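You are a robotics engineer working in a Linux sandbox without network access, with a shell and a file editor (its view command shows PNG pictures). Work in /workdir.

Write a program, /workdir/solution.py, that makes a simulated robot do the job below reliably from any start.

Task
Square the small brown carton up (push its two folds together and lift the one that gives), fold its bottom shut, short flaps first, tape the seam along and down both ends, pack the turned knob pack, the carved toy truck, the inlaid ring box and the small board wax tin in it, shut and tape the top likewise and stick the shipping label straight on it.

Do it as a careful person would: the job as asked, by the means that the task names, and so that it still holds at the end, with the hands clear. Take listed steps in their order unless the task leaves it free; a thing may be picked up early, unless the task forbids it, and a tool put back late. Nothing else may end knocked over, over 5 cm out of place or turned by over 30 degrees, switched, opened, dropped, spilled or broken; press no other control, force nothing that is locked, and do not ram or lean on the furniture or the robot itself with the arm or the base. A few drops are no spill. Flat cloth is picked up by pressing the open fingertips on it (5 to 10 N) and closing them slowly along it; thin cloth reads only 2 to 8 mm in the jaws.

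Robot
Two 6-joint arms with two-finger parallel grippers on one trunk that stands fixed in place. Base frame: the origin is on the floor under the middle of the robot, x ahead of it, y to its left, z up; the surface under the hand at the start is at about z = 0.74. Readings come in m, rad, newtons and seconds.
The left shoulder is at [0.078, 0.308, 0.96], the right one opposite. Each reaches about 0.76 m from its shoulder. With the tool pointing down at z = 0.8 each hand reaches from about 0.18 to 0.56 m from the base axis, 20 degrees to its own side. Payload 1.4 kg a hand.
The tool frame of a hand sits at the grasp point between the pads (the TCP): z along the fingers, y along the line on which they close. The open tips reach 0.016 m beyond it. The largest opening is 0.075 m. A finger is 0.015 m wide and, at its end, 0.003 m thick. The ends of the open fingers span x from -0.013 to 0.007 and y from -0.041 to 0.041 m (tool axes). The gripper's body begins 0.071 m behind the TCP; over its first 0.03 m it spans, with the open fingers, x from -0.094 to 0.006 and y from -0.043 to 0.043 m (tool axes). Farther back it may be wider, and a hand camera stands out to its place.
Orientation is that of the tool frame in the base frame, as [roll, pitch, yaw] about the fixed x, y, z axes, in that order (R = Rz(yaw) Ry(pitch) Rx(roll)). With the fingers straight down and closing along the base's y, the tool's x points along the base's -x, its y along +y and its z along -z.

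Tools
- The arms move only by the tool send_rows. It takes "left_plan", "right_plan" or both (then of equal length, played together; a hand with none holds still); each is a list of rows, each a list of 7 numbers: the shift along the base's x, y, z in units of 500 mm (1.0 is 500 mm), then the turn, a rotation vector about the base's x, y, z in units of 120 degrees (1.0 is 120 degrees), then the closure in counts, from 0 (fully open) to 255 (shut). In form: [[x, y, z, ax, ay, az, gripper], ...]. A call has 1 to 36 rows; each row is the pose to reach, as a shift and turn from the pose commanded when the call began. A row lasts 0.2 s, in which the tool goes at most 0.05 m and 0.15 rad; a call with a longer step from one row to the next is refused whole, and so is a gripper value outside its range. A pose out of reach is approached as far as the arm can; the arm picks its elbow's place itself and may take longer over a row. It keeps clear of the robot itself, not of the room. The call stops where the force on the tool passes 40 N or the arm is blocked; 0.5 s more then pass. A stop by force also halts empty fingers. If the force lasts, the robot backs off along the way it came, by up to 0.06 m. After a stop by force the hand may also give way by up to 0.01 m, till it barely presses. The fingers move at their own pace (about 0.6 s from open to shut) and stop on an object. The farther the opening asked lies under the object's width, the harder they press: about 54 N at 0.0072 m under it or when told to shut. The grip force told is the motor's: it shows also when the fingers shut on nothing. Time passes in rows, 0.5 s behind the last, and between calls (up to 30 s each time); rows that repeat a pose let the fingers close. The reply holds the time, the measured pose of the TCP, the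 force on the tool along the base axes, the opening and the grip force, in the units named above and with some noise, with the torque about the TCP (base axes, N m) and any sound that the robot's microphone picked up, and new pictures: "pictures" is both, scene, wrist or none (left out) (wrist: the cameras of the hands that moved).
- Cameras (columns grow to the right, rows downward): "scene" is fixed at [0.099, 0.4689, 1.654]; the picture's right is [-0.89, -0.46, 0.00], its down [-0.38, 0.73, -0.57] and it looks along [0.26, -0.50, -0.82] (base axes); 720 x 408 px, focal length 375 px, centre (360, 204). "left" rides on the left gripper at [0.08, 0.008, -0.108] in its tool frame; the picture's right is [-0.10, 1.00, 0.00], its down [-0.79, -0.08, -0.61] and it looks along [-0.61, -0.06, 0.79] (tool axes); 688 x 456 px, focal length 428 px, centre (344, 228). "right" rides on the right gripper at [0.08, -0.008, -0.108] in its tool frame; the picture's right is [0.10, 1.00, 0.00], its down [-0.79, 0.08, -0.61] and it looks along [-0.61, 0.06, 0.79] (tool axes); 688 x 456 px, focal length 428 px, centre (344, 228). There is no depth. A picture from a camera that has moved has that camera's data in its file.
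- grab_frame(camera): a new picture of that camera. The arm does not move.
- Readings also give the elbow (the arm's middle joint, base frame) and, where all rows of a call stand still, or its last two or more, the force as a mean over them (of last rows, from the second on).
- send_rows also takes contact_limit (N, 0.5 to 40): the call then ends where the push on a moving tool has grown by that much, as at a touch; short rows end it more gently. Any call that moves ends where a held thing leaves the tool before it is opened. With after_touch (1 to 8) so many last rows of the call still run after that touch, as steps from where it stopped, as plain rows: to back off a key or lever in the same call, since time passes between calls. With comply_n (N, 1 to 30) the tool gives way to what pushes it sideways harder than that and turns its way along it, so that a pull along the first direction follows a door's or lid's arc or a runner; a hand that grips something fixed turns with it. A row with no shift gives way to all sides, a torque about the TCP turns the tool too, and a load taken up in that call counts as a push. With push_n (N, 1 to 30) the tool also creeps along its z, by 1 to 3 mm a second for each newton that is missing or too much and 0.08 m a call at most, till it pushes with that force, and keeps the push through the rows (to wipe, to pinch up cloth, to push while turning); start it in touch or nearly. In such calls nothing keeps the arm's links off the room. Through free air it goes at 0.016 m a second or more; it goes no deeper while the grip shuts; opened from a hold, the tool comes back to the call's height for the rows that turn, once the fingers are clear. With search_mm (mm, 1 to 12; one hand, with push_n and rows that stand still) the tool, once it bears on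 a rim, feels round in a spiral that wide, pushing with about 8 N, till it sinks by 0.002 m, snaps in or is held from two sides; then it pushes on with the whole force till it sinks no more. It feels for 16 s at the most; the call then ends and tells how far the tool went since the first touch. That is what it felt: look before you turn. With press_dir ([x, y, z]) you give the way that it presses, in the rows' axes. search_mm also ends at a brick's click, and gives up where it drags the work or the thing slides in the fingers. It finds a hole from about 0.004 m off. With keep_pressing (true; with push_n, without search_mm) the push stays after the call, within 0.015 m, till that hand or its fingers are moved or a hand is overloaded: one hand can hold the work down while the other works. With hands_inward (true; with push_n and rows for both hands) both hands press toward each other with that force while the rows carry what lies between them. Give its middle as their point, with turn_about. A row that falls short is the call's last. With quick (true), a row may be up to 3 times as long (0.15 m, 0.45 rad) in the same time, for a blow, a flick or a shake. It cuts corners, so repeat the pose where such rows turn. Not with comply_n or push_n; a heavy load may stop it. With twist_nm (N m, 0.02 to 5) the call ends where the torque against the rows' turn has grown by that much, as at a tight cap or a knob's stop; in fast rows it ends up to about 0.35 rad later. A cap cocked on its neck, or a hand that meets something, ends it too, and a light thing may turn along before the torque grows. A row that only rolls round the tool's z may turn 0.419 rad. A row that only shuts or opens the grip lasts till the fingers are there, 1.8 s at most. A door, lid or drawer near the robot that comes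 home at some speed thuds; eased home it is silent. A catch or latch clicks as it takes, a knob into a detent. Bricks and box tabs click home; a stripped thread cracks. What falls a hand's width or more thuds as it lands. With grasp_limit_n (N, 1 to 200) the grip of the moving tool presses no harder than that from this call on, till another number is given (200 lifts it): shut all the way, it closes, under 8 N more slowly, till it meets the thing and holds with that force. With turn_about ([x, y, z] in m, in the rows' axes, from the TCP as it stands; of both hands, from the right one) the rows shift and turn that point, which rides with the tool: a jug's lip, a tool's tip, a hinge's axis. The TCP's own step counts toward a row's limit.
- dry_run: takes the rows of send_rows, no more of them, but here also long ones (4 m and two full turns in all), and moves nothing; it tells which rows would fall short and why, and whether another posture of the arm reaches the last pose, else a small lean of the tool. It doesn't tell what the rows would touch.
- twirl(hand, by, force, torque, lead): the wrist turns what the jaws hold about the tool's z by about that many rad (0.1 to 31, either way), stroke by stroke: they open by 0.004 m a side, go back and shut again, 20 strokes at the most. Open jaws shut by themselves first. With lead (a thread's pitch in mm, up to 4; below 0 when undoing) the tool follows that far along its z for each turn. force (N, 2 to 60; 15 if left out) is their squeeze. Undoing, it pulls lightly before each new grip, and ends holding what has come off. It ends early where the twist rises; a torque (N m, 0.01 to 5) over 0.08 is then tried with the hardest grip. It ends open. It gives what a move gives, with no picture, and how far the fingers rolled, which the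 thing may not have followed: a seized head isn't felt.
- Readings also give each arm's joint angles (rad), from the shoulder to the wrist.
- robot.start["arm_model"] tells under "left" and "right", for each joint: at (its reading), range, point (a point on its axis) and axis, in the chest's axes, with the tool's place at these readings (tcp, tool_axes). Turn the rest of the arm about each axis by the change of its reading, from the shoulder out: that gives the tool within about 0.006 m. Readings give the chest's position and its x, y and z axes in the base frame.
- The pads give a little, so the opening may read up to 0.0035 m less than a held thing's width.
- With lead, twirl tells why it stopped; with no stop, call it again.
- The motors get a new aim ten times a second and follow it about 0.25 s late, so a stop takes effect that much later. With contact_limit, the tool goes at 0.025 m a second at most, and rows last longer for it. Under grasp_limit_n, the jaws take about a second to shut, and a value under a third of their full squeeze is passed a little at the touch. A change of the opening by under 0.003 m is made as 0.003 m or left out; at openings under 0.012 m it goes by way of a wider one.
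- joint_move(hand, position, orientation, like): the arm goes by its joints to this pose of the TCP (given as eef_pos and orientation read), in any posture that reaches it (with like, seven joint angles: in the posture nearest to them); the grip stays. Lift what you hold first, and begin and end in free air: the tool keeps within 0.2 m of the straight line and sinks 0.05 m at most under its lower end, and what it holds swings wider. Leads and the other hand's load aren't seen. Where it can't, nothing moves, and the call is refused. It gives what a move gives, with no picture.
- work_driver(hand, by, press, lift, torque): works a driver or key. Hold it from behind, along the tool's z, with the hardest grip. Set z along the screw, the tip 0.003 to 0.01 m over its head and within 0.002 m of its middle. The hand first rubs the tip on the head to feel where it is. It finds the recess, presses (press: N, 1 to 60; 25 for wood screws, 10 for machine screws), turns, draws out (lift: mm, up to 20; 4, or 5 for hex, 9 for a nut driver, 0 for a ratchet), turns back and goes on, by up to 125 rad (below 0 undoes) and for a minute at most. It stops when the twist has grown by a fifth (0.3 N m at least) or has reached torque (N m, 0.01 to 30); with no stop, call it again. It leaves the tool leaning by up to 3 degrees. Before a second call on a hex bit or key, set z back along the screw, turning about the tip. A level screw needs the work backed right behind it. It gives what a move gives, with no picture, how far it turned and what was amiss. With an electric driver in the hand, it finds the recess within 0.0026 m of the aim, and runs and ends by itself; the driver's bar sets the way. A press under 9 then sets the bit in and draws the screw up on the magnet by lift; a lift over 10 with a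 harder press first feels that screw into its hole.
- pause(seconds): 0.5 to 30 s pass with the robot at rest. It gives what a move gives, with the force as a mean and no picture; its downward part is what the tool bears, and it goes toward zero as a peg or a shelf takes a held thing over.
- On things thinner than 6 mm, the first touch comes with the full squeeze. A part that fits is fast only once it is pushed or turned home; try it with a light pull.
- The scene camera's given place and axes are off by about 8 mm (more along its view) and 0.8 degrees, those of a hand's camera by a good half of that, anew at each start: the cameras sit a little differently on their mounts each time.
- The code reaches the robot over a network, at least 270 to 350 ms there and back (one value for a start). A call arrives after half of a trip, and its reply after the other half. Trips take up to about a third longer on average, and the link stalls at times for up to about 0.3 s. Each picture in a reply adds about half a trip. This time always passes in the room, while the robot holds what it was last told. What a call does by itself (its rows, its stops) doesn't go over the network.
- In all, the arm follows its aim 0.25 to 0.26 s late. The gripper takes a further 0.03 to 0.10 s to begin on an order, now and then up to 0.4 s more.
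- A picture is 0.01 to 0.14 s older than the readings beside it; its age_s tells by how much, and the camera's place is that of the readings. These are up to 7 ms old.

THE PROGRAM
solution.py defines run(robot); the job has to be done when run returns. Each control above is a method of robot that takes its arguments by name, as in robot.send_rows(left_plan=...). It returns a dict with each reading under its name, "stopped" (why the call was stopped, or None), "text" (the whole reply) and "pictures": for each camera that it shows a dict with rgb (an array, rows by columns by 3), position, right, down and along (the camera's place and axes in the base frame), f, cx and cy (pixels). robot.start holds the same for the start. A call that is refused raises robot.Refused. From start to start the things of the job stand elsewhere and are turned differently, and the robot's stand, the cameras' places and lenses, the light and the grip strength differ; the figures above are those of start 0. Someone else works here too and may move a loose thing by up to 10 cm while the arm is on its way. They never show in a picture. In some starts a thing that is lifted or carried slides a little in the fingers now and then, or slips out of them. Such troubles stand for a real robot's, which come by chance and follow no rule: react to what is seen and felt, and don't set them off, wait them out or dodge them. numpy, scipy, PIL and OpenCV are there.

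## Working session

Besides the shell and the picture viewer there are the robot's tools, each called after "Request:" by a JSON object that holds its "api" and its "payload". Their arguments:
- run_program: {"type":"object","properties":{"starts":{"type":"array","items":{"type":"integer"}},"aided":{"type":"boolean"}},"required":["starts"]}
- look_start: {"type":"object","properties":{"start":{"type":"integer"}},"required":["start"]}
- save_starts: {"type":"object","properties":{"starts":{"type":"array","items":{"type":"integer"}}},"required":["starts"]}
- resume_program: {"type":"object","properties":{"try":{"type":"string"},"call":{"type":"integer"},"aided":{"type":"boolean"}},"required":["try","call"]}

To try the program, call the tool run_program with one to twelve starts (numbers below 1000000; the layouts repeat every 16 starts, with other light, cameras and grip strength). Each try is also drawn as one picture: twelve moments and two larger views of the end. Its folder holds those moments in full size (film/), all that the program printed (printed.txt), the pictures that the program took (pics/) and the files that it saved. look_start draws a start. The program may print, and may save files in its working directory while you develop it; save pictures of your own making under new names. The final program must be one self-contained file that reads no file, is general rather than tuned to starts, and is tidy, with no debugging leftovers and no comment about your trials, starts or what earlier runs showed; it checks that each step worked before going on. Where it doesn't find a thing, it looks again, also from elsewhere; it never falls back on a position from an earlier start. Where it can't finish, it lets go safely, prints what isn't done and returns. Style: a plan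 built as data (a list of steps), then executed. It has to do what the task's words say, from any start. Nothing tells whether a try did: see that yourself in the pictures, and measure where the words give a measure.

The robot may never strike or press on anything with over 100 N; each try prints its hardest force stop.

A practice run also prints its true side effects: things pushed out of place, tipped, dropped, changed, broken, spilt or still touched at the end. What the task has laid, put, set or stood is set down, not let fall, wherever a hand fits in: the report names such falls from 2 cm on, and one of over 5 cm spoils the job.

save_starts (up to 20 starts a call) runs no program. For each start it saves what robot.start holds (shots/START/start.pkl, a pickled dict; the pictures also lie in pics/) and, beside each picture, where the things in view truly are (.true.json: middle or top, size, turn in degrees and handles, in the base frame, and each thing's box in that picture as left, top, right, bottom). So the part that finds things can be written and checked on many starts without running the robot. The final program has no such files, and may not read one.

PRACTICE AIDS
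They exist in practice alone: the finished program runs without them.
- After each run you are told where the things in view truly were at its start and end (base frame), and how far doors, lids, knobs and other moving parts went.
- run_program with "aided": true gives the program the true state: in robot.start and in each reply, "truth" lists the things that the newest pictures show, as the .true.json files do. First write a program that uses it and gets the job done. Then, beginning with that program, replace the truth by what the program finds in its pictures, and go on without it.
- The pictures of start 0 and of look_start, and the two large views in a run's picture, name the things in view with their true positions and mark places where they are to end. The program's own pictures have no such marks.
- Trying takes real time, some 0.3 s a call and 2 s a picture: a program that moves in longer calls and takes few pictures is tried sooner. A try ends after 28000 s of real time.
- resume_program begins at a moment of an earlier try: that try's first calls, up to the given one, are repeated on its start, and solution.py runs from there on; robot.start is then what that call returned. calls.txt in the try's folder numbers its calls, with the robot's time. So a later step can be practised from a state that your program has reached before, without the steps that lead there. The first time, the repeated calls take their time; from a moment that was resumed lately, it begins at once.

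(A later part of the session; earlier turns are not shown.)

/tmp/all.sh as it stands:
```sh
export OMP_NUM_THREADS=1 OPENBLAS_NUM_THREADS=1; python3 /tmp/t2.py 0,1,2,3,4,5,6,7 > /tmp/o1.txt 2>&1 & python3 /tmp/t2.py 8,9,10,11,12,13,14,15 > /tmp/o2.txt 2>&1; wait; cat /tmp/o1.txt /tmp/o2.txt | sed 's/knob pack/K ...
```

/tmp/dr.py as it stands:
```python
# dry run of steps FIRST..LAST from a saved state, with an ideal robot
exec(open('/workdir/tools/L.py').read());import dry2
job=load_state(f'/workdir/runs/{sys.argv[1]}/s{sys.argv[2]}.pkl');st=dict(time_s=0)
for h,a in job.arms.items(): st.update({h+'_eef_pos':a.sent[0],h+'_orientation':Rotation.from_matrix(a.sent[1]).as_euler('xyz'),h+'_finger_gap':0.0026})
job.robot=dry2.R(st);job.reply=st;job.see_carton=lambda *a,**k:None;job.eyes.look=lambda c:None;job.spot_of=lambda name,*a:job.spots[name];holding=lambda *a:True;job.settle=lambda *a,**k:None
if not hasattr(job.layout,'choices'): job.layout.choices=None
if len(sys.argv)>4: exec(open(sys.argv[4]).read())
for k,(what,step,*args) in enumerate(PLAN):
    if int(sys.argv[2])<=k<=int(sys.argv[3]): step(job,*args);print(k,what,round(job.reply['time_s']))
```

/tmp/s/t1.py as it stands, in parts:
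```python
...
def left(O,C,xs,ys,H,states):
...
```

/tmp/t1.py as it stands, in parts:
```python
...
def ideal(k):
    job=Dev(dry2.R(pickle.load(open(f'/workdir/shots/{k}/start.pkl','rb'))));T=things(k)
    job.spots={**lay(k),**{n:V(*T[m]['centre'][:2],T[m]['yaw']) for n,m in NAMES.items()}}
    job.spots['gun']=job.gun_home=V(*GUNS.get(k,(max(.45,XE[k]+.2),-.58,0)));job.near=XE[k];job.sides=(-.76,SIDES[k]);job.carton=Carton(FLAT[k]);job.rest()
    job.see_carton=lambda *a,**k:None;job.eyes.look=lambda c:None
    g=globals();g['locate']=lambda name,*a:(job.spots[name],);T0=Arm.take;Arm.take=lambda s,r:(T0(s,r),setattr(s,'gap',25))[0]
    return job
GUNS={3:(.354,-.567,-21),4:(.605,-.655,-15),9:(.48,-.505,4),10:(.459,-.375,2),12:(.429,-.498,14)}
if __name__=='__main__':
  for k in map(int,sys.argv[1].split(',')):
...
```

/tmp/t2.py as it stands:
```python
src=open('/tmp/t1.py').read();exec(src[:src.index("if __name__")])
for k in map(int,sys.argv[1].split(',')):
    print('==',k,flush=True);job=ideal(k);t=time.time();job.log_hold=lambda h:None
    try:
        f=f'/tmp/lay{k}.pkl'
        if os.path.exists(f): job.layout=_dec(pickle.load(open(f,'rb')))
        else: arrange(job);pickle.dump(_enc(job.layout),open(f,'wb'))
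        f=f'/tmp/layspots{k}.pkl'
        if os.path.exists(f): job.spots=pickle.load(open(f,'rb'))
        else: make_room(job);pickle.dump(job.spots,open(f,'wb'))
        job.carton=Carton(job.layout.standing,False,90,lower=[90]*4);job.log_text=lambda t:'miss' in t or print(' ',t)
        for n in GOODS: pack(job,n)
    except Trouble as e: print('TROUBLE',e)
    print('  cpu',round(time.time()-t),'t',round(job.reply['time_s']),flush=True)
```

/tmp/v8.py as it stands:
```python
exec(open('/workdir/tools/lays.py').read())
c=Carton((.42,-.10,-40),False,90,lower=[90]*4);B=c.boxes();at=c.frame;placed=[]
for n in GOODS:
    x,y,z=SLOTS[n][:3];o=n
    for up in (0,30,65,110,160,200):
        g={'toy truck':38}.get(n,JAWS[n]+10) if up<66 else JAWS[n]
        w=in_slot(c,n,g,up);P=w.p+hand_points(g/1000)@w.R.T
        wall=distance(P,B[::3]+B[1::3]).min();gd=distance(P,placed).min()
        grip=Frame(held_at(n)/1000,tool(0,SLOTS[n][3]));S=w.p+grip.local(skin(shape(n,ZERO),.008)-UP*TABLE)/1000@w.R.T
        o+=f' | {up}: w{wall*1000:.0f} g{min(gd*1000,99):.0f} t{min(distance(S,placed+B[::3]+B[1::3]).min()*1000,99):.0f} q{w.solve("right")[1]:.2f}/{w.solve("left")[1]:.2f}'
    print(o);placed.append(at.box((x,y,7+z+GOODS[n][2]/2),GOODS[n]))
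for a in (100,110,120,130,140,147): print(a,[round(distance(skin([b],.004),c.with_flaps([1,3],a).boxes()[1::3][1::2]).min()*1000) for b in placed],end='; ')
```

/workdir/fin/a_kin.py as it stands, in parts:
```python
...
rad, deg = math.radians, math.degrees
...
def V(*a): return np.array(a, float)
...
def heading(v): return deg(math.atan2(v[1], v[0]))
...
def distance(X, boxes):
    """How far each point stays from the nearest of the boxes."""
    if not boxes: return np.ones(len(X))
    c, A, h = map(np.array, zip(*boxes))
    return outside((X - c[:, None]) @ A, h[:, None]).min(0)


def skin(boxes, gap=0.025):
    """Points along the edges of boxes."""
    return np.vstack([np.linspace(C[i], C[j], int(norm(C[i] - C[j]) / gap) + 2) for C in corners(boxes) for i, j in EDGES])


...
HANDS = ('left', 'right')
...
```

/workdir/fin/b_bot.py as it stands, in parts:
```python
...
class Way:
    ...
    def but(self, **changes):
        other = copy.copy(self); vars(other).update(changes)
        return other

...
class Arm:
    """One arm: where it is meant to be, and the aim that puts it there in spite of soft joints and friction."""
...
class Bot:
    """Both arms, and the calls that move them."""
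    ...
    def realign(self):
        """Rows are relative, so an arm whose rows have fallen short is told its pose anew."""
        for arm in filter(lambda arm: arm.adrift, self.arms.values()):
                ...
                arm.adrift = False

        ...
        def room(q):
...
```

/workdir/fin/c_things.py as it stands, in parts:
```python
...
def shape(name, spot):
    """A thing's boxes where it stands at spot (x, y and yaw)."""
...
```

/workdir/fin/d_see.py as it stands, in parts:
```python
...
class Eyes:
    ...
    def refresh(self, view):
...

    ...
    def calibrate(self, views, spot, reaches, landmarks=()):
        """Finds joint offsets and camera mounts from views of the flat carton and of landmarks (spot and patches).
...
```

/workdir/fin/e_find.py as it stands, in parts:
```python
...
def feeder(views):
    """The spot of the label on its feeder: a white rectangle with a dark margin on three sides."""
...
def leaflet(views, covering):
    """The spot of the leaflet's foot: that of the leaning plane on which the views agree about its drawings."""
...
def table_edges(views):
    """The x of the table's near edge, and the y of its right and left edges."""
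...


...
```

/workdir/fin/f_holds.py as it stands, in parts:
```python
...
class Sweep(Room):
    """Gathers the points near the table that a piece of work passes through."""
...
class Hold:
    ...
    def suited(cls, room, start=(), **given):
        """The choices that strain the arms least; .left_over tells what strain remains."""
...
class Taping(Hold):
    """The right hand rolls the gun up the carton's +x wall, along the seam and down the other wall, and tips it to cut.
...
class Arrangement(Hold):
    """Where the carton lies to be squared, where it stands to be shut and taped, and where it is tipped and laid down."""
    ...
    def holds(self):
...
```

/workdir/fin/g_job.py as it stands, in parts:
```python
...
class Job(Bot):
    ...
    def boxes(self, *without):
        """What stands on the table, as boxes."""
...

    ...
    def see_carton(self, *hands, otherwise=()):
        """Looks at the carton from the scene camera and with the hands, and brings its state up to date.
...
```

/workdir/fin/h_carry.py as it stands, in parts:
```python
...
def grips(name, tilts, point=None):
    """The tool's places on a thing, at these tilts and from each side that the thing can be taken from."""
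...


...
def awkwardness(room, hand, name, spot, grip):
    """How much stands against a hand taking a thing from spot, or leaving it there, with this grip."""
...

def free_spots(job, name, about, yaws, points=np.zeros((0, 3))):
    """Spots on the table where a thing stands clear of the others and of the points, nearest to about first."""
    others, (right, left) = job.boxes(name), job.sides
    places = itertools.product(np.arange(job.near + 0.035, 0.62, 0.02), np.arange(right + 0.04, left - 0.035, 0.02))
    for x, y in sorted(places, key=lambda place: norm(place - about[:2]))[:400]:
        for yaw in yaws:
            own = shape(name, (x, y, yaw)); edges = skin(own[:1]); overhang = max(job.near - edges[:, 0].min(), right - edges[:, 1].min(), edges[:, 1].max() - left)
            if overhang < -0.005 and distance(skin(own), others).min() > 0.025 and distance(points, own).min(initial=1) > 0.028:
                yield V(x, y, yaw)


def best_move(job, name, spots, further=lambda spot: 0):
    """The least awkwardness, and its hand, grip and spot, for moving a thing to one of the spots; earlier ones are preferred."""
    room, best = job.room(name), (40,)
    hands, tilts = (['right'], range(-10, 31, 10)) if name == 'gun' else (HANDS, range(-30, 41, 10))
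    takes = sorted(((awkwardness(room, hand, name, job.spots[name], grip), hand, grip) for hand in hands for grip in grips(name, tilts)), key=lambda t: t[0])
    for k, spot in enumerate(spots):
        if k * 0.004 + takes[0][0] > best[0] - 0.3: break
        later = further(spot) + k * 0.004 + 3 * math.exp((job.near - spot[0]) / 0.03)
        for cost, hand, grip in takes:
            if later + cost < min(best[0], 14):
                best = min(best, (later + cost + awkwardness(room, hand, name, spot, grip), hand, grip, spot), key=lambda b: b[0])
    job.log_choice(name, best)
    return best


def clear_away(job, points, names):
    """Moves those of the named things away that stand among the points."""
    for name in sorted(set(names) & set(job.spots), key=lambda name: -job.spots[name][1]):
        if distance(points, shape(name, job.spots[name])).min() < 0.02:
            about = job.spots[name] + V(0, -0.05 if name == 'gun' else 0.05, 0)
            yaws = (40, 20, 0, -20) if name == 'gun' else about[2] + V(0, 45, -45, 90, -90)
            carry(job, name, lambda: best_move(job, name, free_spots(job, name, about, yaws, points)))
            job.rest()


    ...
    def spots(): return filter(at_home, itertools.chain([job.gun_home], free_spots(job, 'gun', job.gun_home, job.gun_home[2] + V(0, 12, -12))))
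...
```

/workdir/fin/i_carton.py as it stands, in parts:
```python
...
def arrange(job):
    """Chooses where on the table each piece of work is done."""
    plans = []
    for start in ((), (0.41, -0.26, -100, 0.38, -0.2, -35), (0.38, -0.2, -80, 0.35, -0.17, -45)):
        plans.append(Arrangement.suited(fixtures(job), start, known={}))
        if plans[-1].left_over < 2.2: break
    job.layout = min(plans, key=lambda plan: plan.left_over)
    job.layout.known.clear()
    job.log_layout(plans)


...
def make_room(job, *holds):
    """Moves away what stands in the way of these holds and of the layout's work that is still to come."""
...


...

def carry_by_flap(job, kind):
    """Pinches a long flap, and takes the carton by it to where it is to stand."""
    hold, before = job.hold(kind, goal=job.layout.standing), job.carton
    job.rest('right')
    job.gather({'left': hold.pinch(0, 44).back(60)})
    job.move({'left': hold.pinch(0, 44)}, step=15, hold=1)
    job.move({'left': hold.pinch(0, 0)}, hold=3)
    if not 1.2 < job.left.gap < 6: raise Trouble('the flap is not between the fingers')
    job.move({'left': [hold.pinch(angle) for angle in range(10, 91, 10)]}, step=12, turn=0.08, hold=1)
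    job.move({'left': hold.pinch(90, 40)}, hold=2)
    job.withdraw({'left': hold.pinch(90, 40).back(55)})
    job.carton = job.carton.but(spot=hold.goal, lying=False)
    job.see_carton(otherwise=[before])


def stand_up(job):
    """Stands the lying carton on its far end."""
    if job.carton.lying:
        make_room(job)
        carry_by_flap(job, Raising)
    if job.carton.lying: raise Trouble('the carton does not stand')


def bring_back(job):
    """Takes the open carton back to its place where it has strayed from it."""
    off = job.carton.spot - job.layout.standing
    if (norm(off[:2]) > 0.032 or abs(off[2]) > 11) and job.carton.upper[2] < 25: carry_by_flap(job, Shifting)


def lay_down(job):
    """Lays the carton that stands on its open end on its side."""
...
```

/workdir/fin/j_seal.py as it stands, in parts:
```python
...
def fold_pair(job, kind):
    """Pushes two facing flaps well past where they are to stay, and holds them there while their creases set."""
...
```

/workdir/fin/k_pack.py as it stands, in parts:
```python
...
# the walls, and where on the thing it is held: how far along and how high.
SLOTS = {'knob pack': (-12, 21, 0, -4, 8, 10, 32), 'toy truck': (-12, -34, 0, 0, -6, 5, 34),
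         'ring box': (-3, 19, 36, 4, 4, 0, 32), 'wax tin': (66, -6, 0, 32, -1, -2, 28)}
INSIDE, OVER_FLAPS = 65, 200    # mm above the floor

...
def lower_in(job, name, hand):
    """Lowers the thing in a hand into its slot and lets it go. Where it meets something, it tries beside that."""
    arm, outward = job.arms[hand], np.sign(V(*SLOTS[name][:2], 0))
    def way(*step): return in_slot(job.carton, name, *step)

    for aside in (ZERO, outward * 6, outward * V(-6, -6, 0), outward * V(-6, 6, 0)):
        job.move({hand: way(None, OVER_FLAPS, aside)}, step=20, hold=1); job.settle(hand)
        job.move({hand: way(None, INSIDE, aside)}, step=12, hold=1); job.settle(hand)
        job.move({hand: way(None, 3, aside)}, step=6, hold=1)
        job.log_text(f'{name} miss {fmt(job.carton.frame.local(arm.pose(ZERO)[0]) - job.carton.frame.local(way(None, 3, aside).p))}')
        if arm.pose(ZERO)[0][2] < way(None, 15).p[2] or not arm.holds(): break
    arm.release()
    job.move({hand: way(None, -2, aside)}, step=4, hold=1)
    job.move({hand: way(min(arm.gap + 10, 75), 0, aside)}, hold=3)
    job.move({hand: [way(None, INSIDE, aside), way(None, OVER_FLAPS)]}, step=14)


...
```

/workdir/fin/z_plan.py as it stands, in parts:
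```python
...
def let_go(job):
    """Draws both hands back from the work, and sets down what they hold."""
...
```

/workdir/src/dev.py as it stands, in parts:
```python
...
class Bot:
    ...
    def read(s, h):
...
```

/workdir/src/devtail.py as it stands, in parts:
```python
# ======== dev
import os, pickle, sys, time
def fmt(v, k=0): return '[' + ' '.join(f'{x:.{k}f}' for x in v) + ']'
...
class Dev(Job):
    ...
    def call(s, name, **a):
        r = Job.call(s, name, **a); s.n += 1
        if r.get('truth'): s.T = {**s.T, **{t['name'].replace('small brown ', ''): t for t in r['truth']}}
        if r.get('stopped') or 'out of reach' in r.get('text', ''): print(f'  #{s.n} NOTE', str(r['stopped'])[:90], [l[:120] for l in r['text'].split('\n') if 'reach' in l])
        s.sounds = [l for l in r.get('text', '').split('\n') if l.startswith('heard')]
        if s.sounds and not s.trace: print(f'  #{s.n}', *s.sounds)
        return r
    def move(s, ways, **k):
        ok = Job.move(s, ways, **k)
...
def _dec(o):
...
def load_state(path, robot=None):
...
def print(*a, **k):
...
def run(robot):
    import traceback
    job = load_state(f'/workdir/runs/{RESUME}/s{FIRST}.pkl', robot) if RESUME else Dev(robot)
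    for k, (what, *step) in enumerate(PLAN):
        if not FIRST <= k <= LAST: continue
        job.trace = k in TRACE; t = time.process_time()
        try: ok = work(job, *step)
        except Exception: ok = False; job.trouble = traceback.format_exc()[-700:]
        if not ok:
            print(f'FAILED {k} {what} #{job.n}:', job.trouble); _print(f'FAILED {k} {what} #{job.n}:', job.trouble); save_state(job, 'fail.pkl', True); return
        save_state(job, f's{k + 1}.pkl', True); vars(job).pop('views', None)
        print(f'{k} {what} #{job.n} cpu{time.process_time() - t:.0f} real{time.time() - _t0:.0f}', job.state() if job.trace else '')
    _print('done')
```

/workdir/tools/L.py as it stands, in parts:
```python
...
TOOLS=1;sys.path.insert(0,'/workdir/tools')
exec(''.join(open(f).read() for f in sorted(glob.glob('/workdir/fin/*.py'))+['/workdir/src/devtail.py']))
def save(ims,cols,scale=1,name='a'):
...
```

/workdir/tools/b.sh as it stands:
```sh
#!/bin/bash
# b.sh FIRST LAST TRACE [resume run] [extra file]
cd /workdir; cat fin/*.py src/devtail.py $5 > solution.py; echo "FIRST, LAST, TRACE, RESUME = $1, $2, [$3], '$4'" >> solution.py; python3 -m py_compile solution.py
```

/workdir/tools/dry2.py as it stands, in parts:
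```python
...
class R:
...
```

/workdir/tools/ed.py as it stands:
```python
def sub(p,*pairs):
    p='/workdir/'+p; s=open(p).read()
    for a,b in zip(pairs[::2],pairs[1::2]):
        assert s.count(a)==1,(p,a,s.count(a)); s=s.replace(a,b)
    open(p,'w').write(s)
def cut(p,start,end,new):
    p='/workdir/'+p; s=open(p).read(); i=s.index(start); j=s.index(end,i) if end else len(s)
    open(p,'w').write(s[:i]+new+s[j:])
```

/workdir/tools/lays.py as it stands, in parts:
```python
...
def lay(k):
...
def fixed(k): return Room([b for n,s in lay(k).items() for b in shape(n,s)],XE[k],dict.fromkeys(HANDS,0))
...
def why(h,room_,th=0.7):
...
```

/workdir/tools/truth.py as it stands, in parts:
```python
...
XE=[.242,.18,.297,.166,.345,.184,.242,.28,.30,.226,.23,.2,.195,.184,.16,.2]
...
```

```bash
cd /workdir && cat > /tmp/p8.py <<'EOF'
exec(open('/workdir/tools/ed.py').read())
cut('fin/k_pack.py',"SLOTS = {","INSIDE, OVER","""SLOTS = {'knob pack': (-10, 24, 0, -3, 14, 8, 32), 'toy truck': (-9, -31, 0, -2, -11, 4, 34),
         'ring box': (-2, 18, 36, -1, 9, 0, 32), 'wax tin': (67, -3, 0, 34, 0, -2, 28)}
""")
sub('fin/k_pack.py',"min(arm.gap + 10, 75)","min(arm.gap + 9, 75)")
EOF
python3 /tmp/p8.py; python3 /tmp/v8.py; rm -f /tmp/lay*.pkl; cat >> tools/dry2.py <<'EOF'
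R.joint_move=lambda s,**k: dict(s.st)
EOF
sed -i 's/job.see_carton=lambda \*a,\*\*k:None;/job.see_carton=lambda *a,**k:None;job.log_layout=lambda p:print("  L",fmt([x.left_over for x in p],1),*[fmt(x*[1000,1000,1]) for x in (job.layout.flat,job.layout.standing)]);/' /tmp/t1.py; (time bash /tmp/all.sh) 2>&1 | cut -c1-700
```

```text
knob pack | 0: w11 g99 t28 q0.75/-0.45 | 30: w11 g99 t28 q0.72/-0.47 | 65: w11 g99 t28 q0.66/-0.51 | 110: w25 g99 t32 q0.57/-0.51 | 160: w39 g99 t37 q0.43/-0.54 | 200: w64 g99 t49 q0.25/-0.59
toy truck | 0: w10 g-0 t2 q0.43/-0.36 | 30: w10 g13 t9 q0.38/-0.38 | 65: w10 g47 t23 q0.27/-0.42 | 110: w26 g92 t36 q0.28/-0.45 | 160: w55 g99 t50 q0.27/-0.51 | 200: w71 g99 t51 q0.25/-0.57
ring box | 0: w8 g12 t1 q0.64/-0.42 | 30: w8 g37 t23 q0.60/-0.44 | 65: w8 g66 t32 q0.54/-0.48 | 110: w29 g99 t34 q0.48/-0.50 | 160: w41 g99 t37 q0.37/-0.54 | 200: w63 g99 t50 q0.25/-0.59
wax tin | 0: w7 g6 t2 q0.77/0.11 | 30: w7 g19 t2 q0.74/0.09 | 65: w9 g39 t15 q0.69/0.06 | 110: w16 g67 t15 q0.64/-0.02 | 160: w30 g99 t15 q0.55/-0.13 | 200: w57 g99 t34 q0.45/-0.23
100 [45, 43, 10, 51]; 110 [32, 30, 10, 38]; 120 [20, 18, 15, 26]; 130 [10, 8, 22, 16]; 140 [9, 4, 31, 6]; 147 [16, 11, 38, 2]; 
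== 0 L [1.7] [413 -71 -42] wax 0.2 l0[323 85][317 140 8] toy 5.0 l40[492 17][557 180 97] ring 0.1 l10[363 -55][337 240 -13] knob 5.4 l0[447 208][417 140 -180] K d 50.0 knob 1.7 r40[417 140][317 -220 -90] toy 6.0 l30[557 180][417 180 -150] wax 0.0 l10[317 140][397 160 8] toy 2.2 l30[557 180][277 80 90] T d 0.7 ring 2.3 l10[337 240][297 100 -30] R d 1.7 W d 0.5 cpu 46 t 425
== 1 L [15.6 1.0] [411 -155 -41] gun 0.1 r20[450 -580][455 -660 0] knob 2.7 l20[403 174][375 140 -120] K d 50.0 knob 1.2 r30[375 140][335 -320 150] toy 0.1 l0[285 207][275 120 150] T d 0.0 R d 3.5 W d 2.6 cpu 43 t 295
== 2 L [0.3] [410 -86 -44] toy 0.1 l20[490 38][472 120 2] wax 0.0 l0[343 -40][492 220 116] ring 0.2 l30[458 -61][592 200 135] knob 3.1 l0[403 207][352 140 -150] K d 50.0 knob 0.6 r20[352 140][372 -280 150] toy 3.0 l10[472 120][372 140 0] T d 50.0 toy 0.5 r30[372 140][372 -280 -30] ring 3.2 l30[592 200][372 140 -180] R d 50.0 ring 0.7 r30[372 140][372 -280 -120] wax 0.6 l0[492 220][372 140 -180] W d 0.1 cpu 48 t 487
== 3 L [11.5 2.9 4.9] [409 -153 -42] ring 2.3 l30[394 2][381 60 -19] toy 0.1 r0[278 -17][281 40 75] gun 0.7 r0[354 -567][361 -680 0] knob 6.3 l10[520 119][381 180 -120] wax 0.1 l0[284 165][281 240 -17] toy 0.2 r0[281 40][261 0 30] knob 5.0 l10[520 119][301 120 150] K d 1.1 T d 0.0 R d 1.3 W d 0.1 cpu 69 t 349
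== 4 L [1.2] [436 -84 -43] knob 0.0 l10[507 102][500 160 6] ring 1.5 l40[643 96][600 180 129] toy 0.3 l10[375 83][420 220 13] wax 40.0 TROUBLE there is no way to move the W cpu 23 t 92
== 5 L [1.1] [410 -101 -44] wax 0.2 l0[306 38][259 80 174] ring 0.1 l20[390 -49][459 200 95] knob 3.1 l30[393 264][259 180 -90] K d 50.0 knob 0.4 r30[259 180][299 -240 -90] T d 50.0 toy 0.4 r30[366 133][299 -240 -90] ring 2.7 l0[459 200][299 160 -120] R d 8.1 ring 0.5 r30[299 160][299 -240 -90] W d 4.6 wax 0.4 r0[259 80][299 -240 30] cpu 40 t 442
== 6 L [4.5 0.3] [409 -122 -44] gun 0.1 r20[450 -580][457 -640 20] knob 4.1 l20[580 222][277 180 90] K d 50.0 knob 0.7 r20[277 180][337 -300 -30] toy 2.8 l0[362 194][337 180 30] T d 50.0 toy 0.6 r30[337 180][337 -300 -30] ring 2.8 l0[465 209][337 180 -120] R d 50.0 ring 0.8 r30[337 180][337 -300 -150] W d 3.7 cpu 64 t 402
== 7 L [0.3] [410 -88 -44] ring 0.0 l0[456 74][475 120 -75] wax 0.2 l0[356 52][355 120 -132] knob 6.3 l10[542 285][335 240 60] wax 0.4 l20[355 120][355 280 -132] knob 3.1 l10[542 285][335 120 30] K d 50.0 knob 0.6 r20[335 120][355 -280 -30] toy 2.9 l0[421 213][355 120 -180] T d 50.0 toy 0.6 r20[355 120][355 -280 150] ring 3.1 l0[475 120][335 120 -60] R d 8.4 ring 0.7 r20[335 120][355 -280 -120] wax 0.7 l0[355 280][375 140 -180] W d 0.1 cpu 57 t 477
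== 8 L [0.3] [410 -87 -44] knob 0.1 l20[491 68][475 220 -153] wax 0.3 l0[309 -29][375 260 -174] knob 11.5 l20[475 220][475 100 60] toy 0.2 l30[386 133][455 100 -110] knob 3.0 l10[475 220][375 160 -150] K d 50.0 knob 0.8 r30[375 160][375 -280 150] toy 3.1 l30[455 100][375 140 0] T d 50.0 toy 0.5 r30[375 140][375 -280 -30] ring 3.1 l20[560 164][375 140 -180] R d 50.0 ring 0.7 r30[375 140][375 -280 -120] wax 0.6 l0[375 260][375 140 -180] W d 0.1 cpu 49 t 475
== 9 L [0.9] [412 -83 -43] gun 0.0 r10[480 -505][481 -560 20] knob 2.0 l20[320 332][261 80 -90] K d 1.0 toy 0.9 l20[323 158][281 100 -60] T d 0.3 ring 0.8 l10[426 146][281 80 -120] R d 0.0 wax 0.7 l20[573 263][301 140 -180] W d 0.1 cpu 46 t 338
== 10 L [0.3] [411 -90 -44] knob 0.4 l20[471 86][525 200 -55] gun 0.0 r0[459 -375][425 -520 -20] knob 1.4 l20[525 200][265 80 -90] K d 0.3 T d 50.0 toy 0.7 r30[350 192][305 -240 -90] ring 0.7 l0[432 170][285 120 -120] R d 0.2 wax 0.6 l0[433 332][305 120 -90] W d 0.1 cpu 38 t 359
== 11 L [9.8 0.7] [422 -131 -36] ring 0.0 l10[397 -7][355 60 8] gun 0.0 r10[450 -580][455 -640 -20] knob 2.0 l0[455 115][255 120 150] K d 0.0 toy 0.8 l0[394 197][255 80 -90] T d 0.0 R d 3.9 wax 0.3 l20[550 129][295 120 -180] W d 0.1 cpu 41 t 326
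== 12 L [0.3] [411 -95 -44] ring 0.0 l0[346 79][350 120 -87] gun 0.0 r0[429 -498][430 -600 -20] knob 0.8 l10[512 284][250 60 60] K d 0.0 T d 50.0 toy 1.5 l20[283 240][270 -200 -60] R d 50.0 ring 0.4 r20[350 120][310 -240 -60] wax 0.6 l0[411 236][290 120 -120] W d 0.5 cpu 40 t 364
== 13 L [1.3] [414 -126 -42] ring 0.0 l10[356 40][399 140 169] knob 7.8 l40[492 197][239 -40 -90] toy 0.0 l0[309 204][319 260 162] wax 0.4 r0[272 62][259 0 24] knob 0.1 l0[492 197][279 120 -30] K d 0.0 toy 0.2 l0[319 260][279 120 150] T d 0.0 ring 0.1 l10[399 140][279 120 -120] R d 0.0 W d 9.9 wax 0.6 r10[259 0][299 -260 -150] cpu 27 t 383
== 14 L [1.3] [409 -69 -43] knob 2.8 l10[352 358][255 220 90] K d 50.0 knob 0.3 r30[255 220][315 -220 90] toy 3.2 l20[207 358][275 240 60] T d 50.0 toy 0.5 l30[275 240][295 -220 -60] ring 2.6 l10[360 177][335 180 -30] R d 50.0 ring 0.5 r30[335 180][335 -240 -120] W d 2.7 cpu 40 t 368
== 15 L [0.3] [410 -91 -44] ring 0.3 l30[450 106][455 160 -190] knob 1.3 l20[485 249][255 80 90] K d 0.3 toy 0.8 l20[359 179][275 80 90] T d 0.0 ring 0.3 l10[455 160][275 120 -120] R d 0.0 wax 0.3 l0[312 304][295 120 -180] W d 0.1 cpu 33 t 344
real	6m30.805s
user	11m41.720s
sys	0m0.275s
```

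```bash
cd /workdir && cat > /tmp/v9.py <<'EOF'
src=open('/tmp/t1.py').read();exec(src[:src.index("if __name__")])
job=ideal(4);job.layout=_dec(pickle.load(open('/tmp/lay4.pkl','rb')));print({n:fmt(s*[1000,1000,1]) for n,s in job.spots.items()},job.near,job.sides)
try: make_room(job)
except Trouble as e: print(e)
n='wax tin';room=job.room(n)
print(sorted((round(awkwardness(room,h,n,job.spots[n],g),1),h,round(heading(g.R[:,0])),round(deg(math.acos(-g.R[2,2])))) for h in HANDS for g in grips(n,range(-30,41,10)))[:4])
P=Sweep(*[h for _,h in job.layout.holds()]).points
print([fmt(s*[1000,1000,1]) for s in free_spots(job,n,job.spots[n]+V(0,.05,0),[0],P)][:8])
EOF
python3 /tmp/v9.py
```

```text
{'feeder': '[706 -79 -91]', 'leaflet': '[830 -290 0]', 'knob pack': '[507 102 6]', 'toy truck': '[375 83 -32]', 'ring box': '[643 96 84]', 'wax tin': '[384 -74 106]', 'gun': '[605 -655 -15]'} 0.345 (-0.76, 0.296)
  knob #2 0.0 l10[507 102 6][500 160 6]
  ring #17 1.5 l40[643 96 84][600 180 129]
  toy  #32 0.3 l10[375 83 -32][420 220 13]
  wax  #47 40.0 
there is no way to move the wax tin
[(np.float64(0.0), 'left', -90, 20), (np.float64(0.0), 'left', -30, 20), (np.float64(0.0), 'left', 0, 10), (np.float64(0.0), 'left', 0, 20)]
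['[380 120 0]', '[400 120 0]', '[520 260 0]', '[540 260 0]']
```

```bash
cd /workdir && cat > /tmp/p9.py <<'EOF'
exec(open('/workdir/tools/ed.py').read())
cut('fin/h_carry.py','def free_spots(','def best_move(','''def free_spots(job, name, about, yaws, points=np.zeros((0, 3))):
    """Spots on the table where a thing stands clear of the others and of the points: nearest to about first, tight ones last."""
    others, (right, left), tight = job.boxes(name), job.sides, []
    places = itertools.product(np.arange(job.near + 0.035, 0.64, 0.02), np.arange(right + 0.04, left - 0.035, 0.02))
    for (x, y), yaw in itertools.product(sorted(places, key=lambda place: norm(place - about[:2]))[:400], yaws):
        own = shape(name, (x, y, yaw)); edges = skin(own[:1])
        if max(job.near - edges[:, 0].min(), right - edges[:, 1].min(), edges[:, 1].max() - left) > -0.005: continue
        clear = distance(skin(own), others).min()
        if clear > 0.012 and distance(points, own).min(initial=1) > 0.028:
            if clear > 0.025: yield V(x, y, yaw)
            else: tight.append(V(x, y, yaw))
    yield from tight


''')
sub('fin/h_carry.py',"else about[2] + V(0, 45, -45, 90, -90)","else (*about[2] + V(0, 45, -45, 90, -90), 0, 90)")
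sub('src/devtail.py',"cpu{time.process_time() - t:.0f} real{time.time() - _t0:.0f}'","cpu{time.process_time() - t:.0f} real{time.time() - _t0:.0f} m{resource.getrusage(0).ru_maxrss // 1024}'","import os, pickle, sys, time","import os, pickle, resource, sys, time",
"""        if s.sounds and not s.trace: print(f'  #{s.n}', *s.sounds)
""","""        if s.sounds and not s.trace: print(f'  #{s.n}', *s.sounds)
        if name == 'joint_move': print(f'  #{s.n} realigned', a['hand'])
""")
EOF
python3 /tmp/p9.py; export OMP_NUM_THREADS=1 OPENBLAS_NUM_THREADS=1; python3 /tmp/t2.py 4 | tr '\n' ' ' | cut -c1-900 & 
cat > /tmp/v10.py <<'EOF'
exec(open('/workdir/tools/lays.py').read())
for k in (3,):
    room=fixed(k);A=_dec(pickle.load(open(f'/tmp/lay{k}.pkl','rb')));print(fmt(A.flat*[1e3,1e3,1]),fmt(A.standing*[1e3,1e3,1]),XE[k],{n:fmt(s*[1e3,1e3,1]) for n,s in lay(k).items()})
    for _,h in A.holds(): print(type(h).__name__,why(h,room,.7))
    for st in ((0.42,-0.2,-125,0.39,-0.14,-42),(0.40,-0.1,-60,0.40,-0.14,-42),(0.42,-0.3,-125,0.39,-0.16,-42)):
        t=time.time();A=Arrangement.suited(room,st,known={});print(fmt(A.flat*[1e3,1e3,1]),fmt(A.standing*[1e3,1e3,1]),round(A.left_over,1),round(time.time()-t),[type(h).__name__[:4]+' '+why(h,room,1) for _,h in A.holds() if why(h,room,1)])
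EOF
python3 /tmp/v10.py; wait
```

```text
== 4   knob #2 0.0 l10[507 102 6][500 160 6]   ring #17 1.5 l40[643 96 84][620 160 39]   toy  #32 0.3 l10[375 83 -32][420 220 13]   wax  #47 0.3 l30[384 -74 106][520 260 0]   knob #63 8.4 l10[500 160 6][460 140 30]   knob pack by_right 50.0   knob pack direct 50.0   knob #77 6.0 r30[460 140 30][420 -300 -30]   toy  #110 3.5 l0[420 220 13][420 140 30]   toy truck by_right 50.0   toy truck direct 50.0   toy  #125 1.1 r30[420 140 30][420 -280 -30]   ring #158 4.1 l40[620 160 39][400 140 30]   ring box by_right 50.0   ring box direct 50.0   ring #173 0.9 r30[400 140 30][420 -300 -30]   wax  #206 0.6 l0[520 260 0][400 140 -90]   wax tin by_right 50.0   wax tin direct 0.1   cpu 41 t 509 
[423 -252 -87] [409 -153 -42] 0.166 {'feeder': '[488 -11 -88]', 'leaflet': '[569 -323 3]'}
Squaring l:work=1.0 l:self=1.5 other=2.9
Raising 
ShortFolding 
LongFolding 
Taping 
ShortFolding 
LongFolding 
Taping 
Tipping 
Raising 
[385 -272 -125] [389 -147 -51] 0.5 21 []
[397 -89 -66] [385 -153 -44] 15.5 12 ['Squa l:lim=2.2 l:self=6.5 other=15.5', 'Rais l:self=3.2 other=12.9', 'Shor r:lim=1.3 apart=1.3', 'Tapi l:lim=1.6 r:behind=2.2', 'Tapi apart=1.2 l:lim=1.1 r:behind=2.2 other=1.0', 'Tipp other=10.4', 'Rais l:self=2.7']
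[387 -303 -128] [392 -149 -50] 0.5 20 []
```

```bash
cd /workdir && cat > /tmp/p10.py <<'EOF'
exec(open('/workdir/tools/ed.py').read())
sub('fin/i_carton.py',"""    for start in ((), (0.41, -0.26, -100, 0.38, -0.2, -35), (0.38, -0.2, -80, 0.35, -0.17, -45)):
""","""    for start in ((), (0.41, -0.26, -100, 0.38, -0.2, -35), (0.42, -0.2, -125, 0.39, -0.14, -42), (0.38, -0.2, -80, 0.35, -0.17, -45)):
""","left_over < 2.2: break","left_over < 1.9: break")
EOF
python3 /tmp/p10.py; cat > /tmp/v11.py <<'EOF'
exec(open('/workdir/tools/L.py').read())
m=lambda:resource.getrusage(0).ru_maxrss//1024
print(m());job=load_state('/workdir/runs/094_start16/s1.pkl');views=job.views;job.eyes.calibrate(views,job.carton.spot,(6,));print(m(),len(views))
feeder_spot=feeder(views);print(m(),fmt(feeder_spot*[1e3,1e3,1]));leaflet(views,job.boxes());print(m());table_edges(views);print(m())
for s in range(17,24):
    job=load_state(f'/workdir/runs/094_start{s}/s1.pkl');views=[job.eyes.refresh(v) for v in job.views];f=feeder(views);t=job.T.get('shipping label')
    print(s,f is not None and fmt(f*[1e3,1e3,1]),fmt(job.spots['feeder']*[1e3,1e3,1]),t and fmt(V(*t['centre'][:2],t['yaw'])*[1e3,1e3,1]))
EOF
python3 /tmp/v11.py; cat > /tmp/d1.py <<'EOF'
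job.log_fold=lambda *a:None;job.log_tape=lambda *a:None
H=Bot.call
def hc(s,name,**a):
    r=H(s,name,**a);s.heard+='rip rip';return r
Bot.call=hc
EOF
python3 tools/dr.py 094_start17 4 6 /tmp/d1.py 2>&1 | tail -12 | cut -c1-200; python3 tools/dr.py 094_start17 13 15 /tmp/d1.py 2>&1 | tail -12 | cut -c1-200
```

```text
103
241 18
241 [595 52 -102]
241
241
17 [458 21 -65] [458 21 -65] [474 21 -66]
18 [651 90 -111] [651 90 -111] [638 81 -111]
19 [485 -9 -85] [485 -9 -85] [488 -11 -88]
20 [708 -78 -92] [708 -78 -92] [706 -79 -91]
21 [525 82 -101] [525 82 -101] [520 82 -101]
22 [527 63 -110] [527 63 -110] [529 71 -108]
23 [636 107 -67] [636 107 -67] [640 112 -67]
  LongFolding -3 52 34 26 -81 38 -0 -52 | 0.0
5 fold the long bottom flaps 50
  gun #155 0.0 r10[433 -660 -20][373 -560 50]
  Taping 83 40.85 -61 27 -51 52 -37 30 -49 | 0.8
Traceback (most recent call last):
  File "/workdir/tools/dr.py", line 9, in <module>
    if int(sys.argv[2])<=k<=int(sys.argv[3]): step(job,*args);print(k,what,round(job.reply['time_s']))
                                              ~~~~^^^^^^^^^^^
  File "<string>", line 1961, in tape
  File "<string>", line 1932, in lay_tape
  File "<string>", line 1899, in up_and_over
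Trouble: the roller does not meet the wall where it should
  LongFolding -1 52 35 21 -81 38 -0 -53 | 0.0
14 fold the long top flaps 54
  gun #786 0.0 r0[373 -660 -20][373 -560 50]
  Taping 83 41.29 -62 28 -30 52 -40 30 -48 | 1.0
Traceback (most recent call last):
  File "/workdir/tools/dr.py", line 9, in <module>
    if int(sys.argv[2])<=k<=int(sys.argv[3]): step(job,*args);print(k,what,round(job.reply['time_s']))
                                              ~~~~^^^^^^^^^^^
  File "<string>", line 1961, in tape
  File "<string>", line 1932, in lay_tape
  File "<string>", line 1899, in up_and_over
Trouble: the roller does not meet the wall where it should
```

```bash
cd /workdir && cat >> /tmp/d1.py <<'EOF'
up_and_over=lambda *a:None;Taping.miss=lambda s,a:V(0,0,-5);tape_contrast=lambda *a:1
EOF
python3 tools/dr.py 094_start17 15 15 /tmp/d1.py 2>&1 | tail -3 | cut -c1-200
cat /tmp/d1.py > /tmp/d2.py; cat >> /tmp/d2.py <<'EOF'
job.carton=job.carton.but(spot=job.layout.standing+V(.03,-.04,15),upper=[5,84,50,84]);print(fold_pair(job,LongFolding))
job.carton=job.carton.but(upper=[0,0,0,0]);Arm.take=lambda s,r:(T1(s,r),setattr(s,'gap',2.6))[0];bring_back(job)
job.carton=job.carton.but(spot=job.layout.standing+V(-.03,-.04,-15),lower=[0]*4);bring_back(job)
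job.carton=job.carton.but(spot=job.layout.standing+V(.04,.03,0),lower=[0]*4);bring_back(job);let_go(job)
job.left.adrift=True;job.reply['left_joint angles']=[0]*7;job.realign()
EOF
python3 tools/dr.py 094_start17 13 12 /tmp/d2.py 2>&1 | tail -8 | cut -c1-200; tools/b.sh 0 30 "4,5,6,13,14,15,17,18"
```

```text
  gun #823 0.0 r0[373 -660 -20][373 -560 50]
  Taping 83 40.00 -62 28 -32 53 -36 31 -41 | 0.1
15 tape the top 119
  LongFolding -1 52 36 19 -95 38 -0 -58 | 0.0
True
  Shifting 0 45 16 90 0.30 0.00 0.00 | 0.0
  Shifting -4 43 16 90 0.30 0.00 0.00 | 0.1
  Shifting 2 46 16 90 0.30 0.00 0.00 | 18.9
  #799 realigned left
```

```bash
cd /workdir && cat > /tmp/p11.py <<'EOF'
exec(open('/workdir/tools/ed.py').read())
sub('fin/i_carton.py',"def carry_by_flap(job, kind):","def carry_by_flap(job, hold):","    hold, before = job.hold(kind, goal=job.layout.standing), job.carton\n","",
"job.see_carton(otherwise=[before])","job.see_carton(otherwise=[hold.carton])",
"carry_by_flap(job, Raising)","carry_by_flap(job, job.hold(Raising, goal=job.layout.standing))",
"""    if (norm(off[:2]) > 0.032 or abs(off[2]) > 11) and job.carton.upper[2] < 25: carry_by_flap(job, Shifting)
""","""    if (norm(off[:2]) > 0.032 or abs(off[2]) > 11) and job.carton.upper[2] < 25:
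        hold = job.hold(Shifting, goal=job.layout.standing)
        if hold.left_over < 6: carry_by_flap(job, hold)
""")
EOF
python3 /tmp/p11.py; python3 tools/dr.py 094_start17 13 12 /tmp/d2.py 2>&1 | tail -3 | cut -c1-200; tools/b.sh 0 30 "4,5,6,13,14,15,17,18"; cp -r fin bak/fin_1400
```

```text
  Shifting -4 43 16 90 0.30 0.00 0.00 | 0.1
  Shifting 2 46 16 90 0.30 0.00 0.00 | 18.9
  #793 realigned left
```

Request:
{"api": "run_program", "payload": {"starts": [24,26,27,28,29,30,31,32,35,36,37,41], "aided": true}}

```text
start 24: the program ran to its end; ended at 1995 s after 849 calls; force stops 0; side effects: none; picture: runs/099_start24/film.png
truly, at the start (base frame, m): turned knob pack middle [0.491, 0.068, 0.758], turned -153.0 degrees; small brown carton inside top [0.437, -0.109, 0.818], turned -98.0 degrees; carved toy truck middle [0.386, 0.133, 0.759], turned -110.0 degrees; inlaid ring box middle [0.56, 0.164, 0.759], turned 139.0 degrees; small board wax tin middle [0.309, -0.029, 0.755], turned -174.0 degrees; shipping label middle [0.639, 0.031, 0.815], turned -102.0 degrees; small brown carton front bottom flap middle [0.394, -0.103, 0.742], turned to 0.0 degrees (shut 90.0, open 0.0); small brown carton left bottom flap middle [0.402, -0.069, 0.748], turned to 0.0 degrees (shut 90.0, open 0.0); small brown carton back bottom flap middle [0.373, -0.251, 0.751], turned to 0.0 degrees (shut 90.0, open 0.0); small brown carton left wall middle [0.486, -0.08, 0.748], turned to 2.0 degrees (shut 90.0, open 0.0); small brown carton back wall middle [0.461, -0.264, 0.751], turned to 178.0 degrees (shut 90.0, open 0.0); small brown carton left top flap middle [0.57, -0.092, 0.748], turned to 0.0 degrees (shut 90.0, open 0.0); small brown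 carton front top flap middle [0.569, -0.128, 0.742], turned to 0.0 degrees (shut 90.0, open 0.0); small brown carton back top flap middle [0.549, -0.276, 0.751], turned to 0.0 degrees (shut 90.0, open 0.0); label feeder middle [0.665, 0.026, 0.777], turned -102.0 degrees
truly, at the end (base frame, m): small brown carton middle [0.486, -0.032, 0.792], turned -49.0 degrees; turned knob pack middle [0.441, -0.061, 0.764], turned 133.0 degrees; small brown carton inside top [0.428, -0.083, 0.748], turned -49.0 degrees; carved toy truck middle [0.401, -0.106, 0.764], turned -35.0 degrees; inlaid ring box middle [0.425, -0.059, 0.801], turned 132.0 degrees; small board wax tin middle [0.468, -0.163, 0.774], turned -125.0 degrees; shipping label middle [0.639, 0.031, 0.815], turned -102.0 degrees; small brown carton back top flap middle [0.375, -0.138, 0.881], turned to 0.3 degrees (shut 90.0, open 0.0); small brown carton left top flap middle [0.379, -0.025, 0.857], turned to 61.4 degrees (shut 90.0, open 0.0); small brown carton front top flap middle [0.485, -0.032, 0.881], turned to 0.4 degrees (shut 90.0, open 0.0); small brown carton left wall middle [0.356, -0.001, 0.792], turned to 87.5 degrees (shut 90.0, open 0.0); small brown carton back wall middle [0.375, -0.138, 0.792], turned to 92.5 degrees (shut 90.0, open 0.0); small brown carton right top flap middle [0.479, -0.142, 0.847], turned to 78.0 degrees (shut 90.0, open 0.0); small brown carton left bottom flap middle [0.383, -0.029, 0.745], turned to 89.7 degrees (shut 90.0, open 0.0); small brown carton back bottom flap middle [0.404, -0.113, 0.742], turned to 90.0 degrees (shut 90.0, open 0.0); small brown carton front bottom flap middle [0.457, -0.057, 0.742], turned to 90.0 degrees (shut 90.0, open 0.0)
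truly, parts that move: small brown carton front bottom flap turns from 90 (shut) to 0 (open) degrees: 0 at the start, -2 to 90.4 on the way, 90 at the end; small brown carton left bottom flap turns from 90 (shut) to 0 (open) degrees: 0 at the start, 0 to 147.6 on the way, 89.7 at the end; small brown carton back bottom flap turns from 90 (shut) to 0 (open) degrees: 0 at the start, -9.7 to 90.4 on the way, 90 at the end; small brown carton left wall turns from 90 (shut) to 0 (open) degrees: 2 at the start, 2 to 135 on the way, 87.5 at the end; small brown carton back wall turns from 90 (shut) to 0 (open) degrees: 178 at the start, 45 to 178 on the way, 92.5 at the end; small brown carton left top flap turns from 90 (shut) to 0 (open) degrees: 0 at the start, 0 to 103.1 on the way, 61.4 at the end; small brown carton front top flap turns from 90 (shut) to 0 (open) degrees: 0 at the start, -10 to 1.4 on the way, 0.4 at the end; small brown carton back top flap turns from 90 (shut) to 0 (open) degrees: 0 at the start, -2.5 to 2.7 on the way, 0.3 at the end
FAILED 13 fold the short top flaps #849: a short flap does not stay folded

start 26: the program ran to its end; ended at 2007 s after 812 calls; force stops 0; side effects: none; picture: runs/099_start26/film.png
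truly, at the start (base frame, m): small brown carton middle [0.448, -0.163, 0.742], turned 2.0 degrees; turned knob pack middle [0.471, 0.086, 0.758], turned -10.0 degrees; small brown carton inside top [0.45, -0.208, 0.818], turned 2.0 degrees; carved toy truck middle [0.35, 0.192, 0.759], turned -113.0 degrees; inlaid ring box middle [0.432, 0.17, 0.759], turned 179.0 degrees; small board wax tin middle [0.433, 0.332, 0.755], turned -27.0 degrees; shipping label middle [0.592, 0.081, 0.815], turned -125.0 degrees; small brown carton left top flap middle [0.409, -0.08, 0.748], turned to 0.0 degrees (shut 90.0, open 0.0); small brown carton left wall middle [0.413, -0.165, 0.748], turned to 2.0 degrees (shut 90.0, open 0.0); small brown carton front top flap middle [0.444, -0.074, 0.742], turned to 0.0 degrees (shut 90.0, open 0.0); small brown carton left bottom flap middle [0.416, -0.249, 0.748], turned to 0.0 degrees (shut 90.0, open 0.0); small brown carton front bottom flap middle [0.451, -0.252, 0.742], turned to 0.0 degrees (shut 90.0, open 0.0); small brown carton back top flap middle [0.594, -0.068, 0.751], turned to 0.0 degrees (shut 90.0, open 0.0); small brown carton back wall middle [0.597, -0.157, 0.751], turned to 178.0 degrees (shut 90.0, open 0.0); label feeder middle [0.613, 0.066, 0.777], turned -125.0 degrees; red tape gun middle [0.459, -0.375, 0.769], turned 2.0 degrees
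truly, at the end (base frame, m): small brown carton middle [0.478, -0.031, 0.792], turned -46.0 degrees; shipping label middle [0.426, -0.082, 0.845], turned -134.0 degrees; red tape gun middle [0.454, -0.376, 0.769], turned 2.0 degrees; small brown carton back wall middle [0.371, -0.141, 0.792], turned to 91.2 degrees (shut 90.0, open 0.0); small brown carton back top flap middle [0.398, -0.114, 0.843], turned to 90.2 degrees (shut 90.0, open 0.0); small brown carton right top flap middle [0.476, -0.139, 0.839], turned to 90.0 degrees (shut 90.0, open 0.0); small brown carton right wall middle [0.503, -0.166, 0.792], turned to 88.8 degrees (shut 90.0, open 0.0); small brown carton left top flap middle [0.373, -0.033, 0.839], turned to 90.0 degrees (shut 90.0, open 0.0); small brown carton front top flap middle [0.451, -0.058, 0.843], turned to 90.3 degrees (shut 90.0, open 0.0)
truly, parts that move: small brown carton left top flap turns from 90 (shut) to 0 (open) degrees: 0 at the start, 0 to 140.2 on the way, 90 at the end; small brown carton left wall turns from 90 (shut) to 0 (open) degrees: 2 at the start, 2 to 135 on the way, 88.7 at the end; small brown carton front top flap turns from 90 (shut) to 0 (open) degrees: 0 at the start, -12.1 to 90.4 on the way, 90.3 at the end; small brown carton left bottom flap turns from 90 (shut) to 0 (open) degrees: 0 at the start, 0 to 154.1 on the way, 89.7 at the end; small brown carton front bottom flap turns from 90 (shut) to 0 (open) degrees: 0 at the start, -3.3 to 90.4 on the way, 90 at the end; small brown carton back top flap turns from 90 (shut) to 0 (open) degrees: 0 at the start, -0.3 to 90.4 on the way, 90.2 at the end; small brown carton back wall turns from 90 (shut) to 0 (open) degrees: 178 at the start, 45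 to 178 on the way, 91.2 at the end; small brown carton back bottom flap turns from 90 (shut) to 0 (open) degrees: 0 at the start, -12.4 to 90.4 on the way, 90 at the end
done

start 27: the program ran to its end; ended at 2328 s after 948 calls; force stops 0; side effects: none; picture: runs/099_start27/film.png
truly, at the start (base frame, m): turned knob pack middle [0.455, 0.115, 0.758], turned -174.0 degrees; small brown carton inside top [0.275, -0.224, 0.818], turned -85.0 degrees; carved toy truck middle [0.394, 0.197, 0.759], turned -9.0 degrees; inlaid ring box middle [0.397, -0.007, 0.759], turned 8.0 degrees; small board wax tin middle [0.55, 0.129, 0.755], turned 169.0 degrees; shipping label middle [0.543, -0.017, 0.815], turned -75.0 degrees; small brown carton left wall middle [0.317, -0.185, 0.748], turned to 2.0 degrees (shut 90.0, open 0.0); small brown carton left bottom flap middle [0.232, -0.192, 0.748], turned to 0.0 degrees (shut 90.0, open 0.0); small brown carton front bottom flap middle [0.231, -0.227, 0.742], turned to 0.0 degrees (shut 90.0, open 0.0); small brown carton left top flap middle [0.401, -0.179, 0.748], turned to 0.0 degrees (shut 90.0, open 0.0); small brown carton front top flap middle [0.408, -0.213, 0.742], turned to 0.0 degrees (shut 90.0, open 0.0); small brown carton back wall middle [0.332, -0.37, 0.751], turned to 178.0 degrees (shut 90.0, open 0.0); small brown carton back bottom flap middle [0.243, -0.377, 0.751], turned to 0.0 degrees (shut 90.0, open 0.0); small brown carton back top flap middle [0.42, -0.363, 0.751], turned to 0.0 degrees (shut 90.0, open 0.0); label feeder middle [0.568, -0.01, 0.777], turned -75.0 degrees
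truly, at the end (base frame, m): small brown carton middle [0.426, -0.145, 0.792], turned -37.0 degrees; shipping label middle [0.373, -0.21, 0.845], turned -128.0 degrees; small brown carton back top flap middle [0.356, -0.237, 0.843], turned to 90.2 degrees (shut 90.0, open 0.0); small brown carton back wall middle [0.333, -0.267, 0.792], turned to 90.4 degrees (shut 90.0, open 0.0); small brown carton right top flap middle [0.438, -0.251, 0.839], turned to 89.9 degrees (shut 90.0, open 0.0); small brown carton left top flap middle [0.321, -0.161, 0.839], turned to 89.9 degrees (shut 90.0, open 0.0); small brown carton right wall middle [0.468, -0.274, 0.792], turned to 89.6 degrees (shut 90.0, open 0.0); small brown carton front top flap middle [0.403, -0.175, 0.843], turned to 90.2 degrees (shut 90.0, open 0.0); small brown carton left wall middle [0.291, -0.138, 0.792], turned to 89.6 degrees (shut 90.0, open 0.0); red tape gun middle [0.475, -0.617, 0.769], turned 3.0 degrees
truly, parts that move: small brown carton left wall turns from 90 (shut) to 0 (open) degrees: 2 at the start, 2 to 135 on the way, 89.6 at the end; small brown carton left bottom flap turns from 90 (shut) to 0 (open) degrees: 0 at the start, 0 to 135.4 on the way, 89.7 at the end; small brown carton front bottom flap turns from 90 (shut) to 0 (open) degrees: 0 at the start, -1.5 to 90.4 on the way, 90 at the end; small brown carton left top flap turns from 90 (shut) to 0 (open) degrees: 0 at the start, 0 to 138.8 on the way, 89.9 at the end; small brown carton front top flap turns from 90 (shut) to 0 (open) degrees: 0 at the start, -18.8 to 90.3 on the way, 90.2 at the end; small brown carton back wall turns from 90 (shut) to 0 (open) degrees: 178 at the start, 45 to 178 on the way, 90.4 at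 the end; small brown carton back bottom flap turns from 90 (shut) to 0 (open) degrees: 0 at the start, -8.1 to 90.4 on the way, 90 at the end; small brown carton back top flap turns from 90 (shut) to 0 (open) degrees: 0 at the start, 0 to 90.4 on the way, 90.2 at the end
done

start 28: the program ran to its end; ended at 2035 s after 863 calls; force stops 2, the hardest at 40 N; side effects: none; picture: runs/099_start28/film.png
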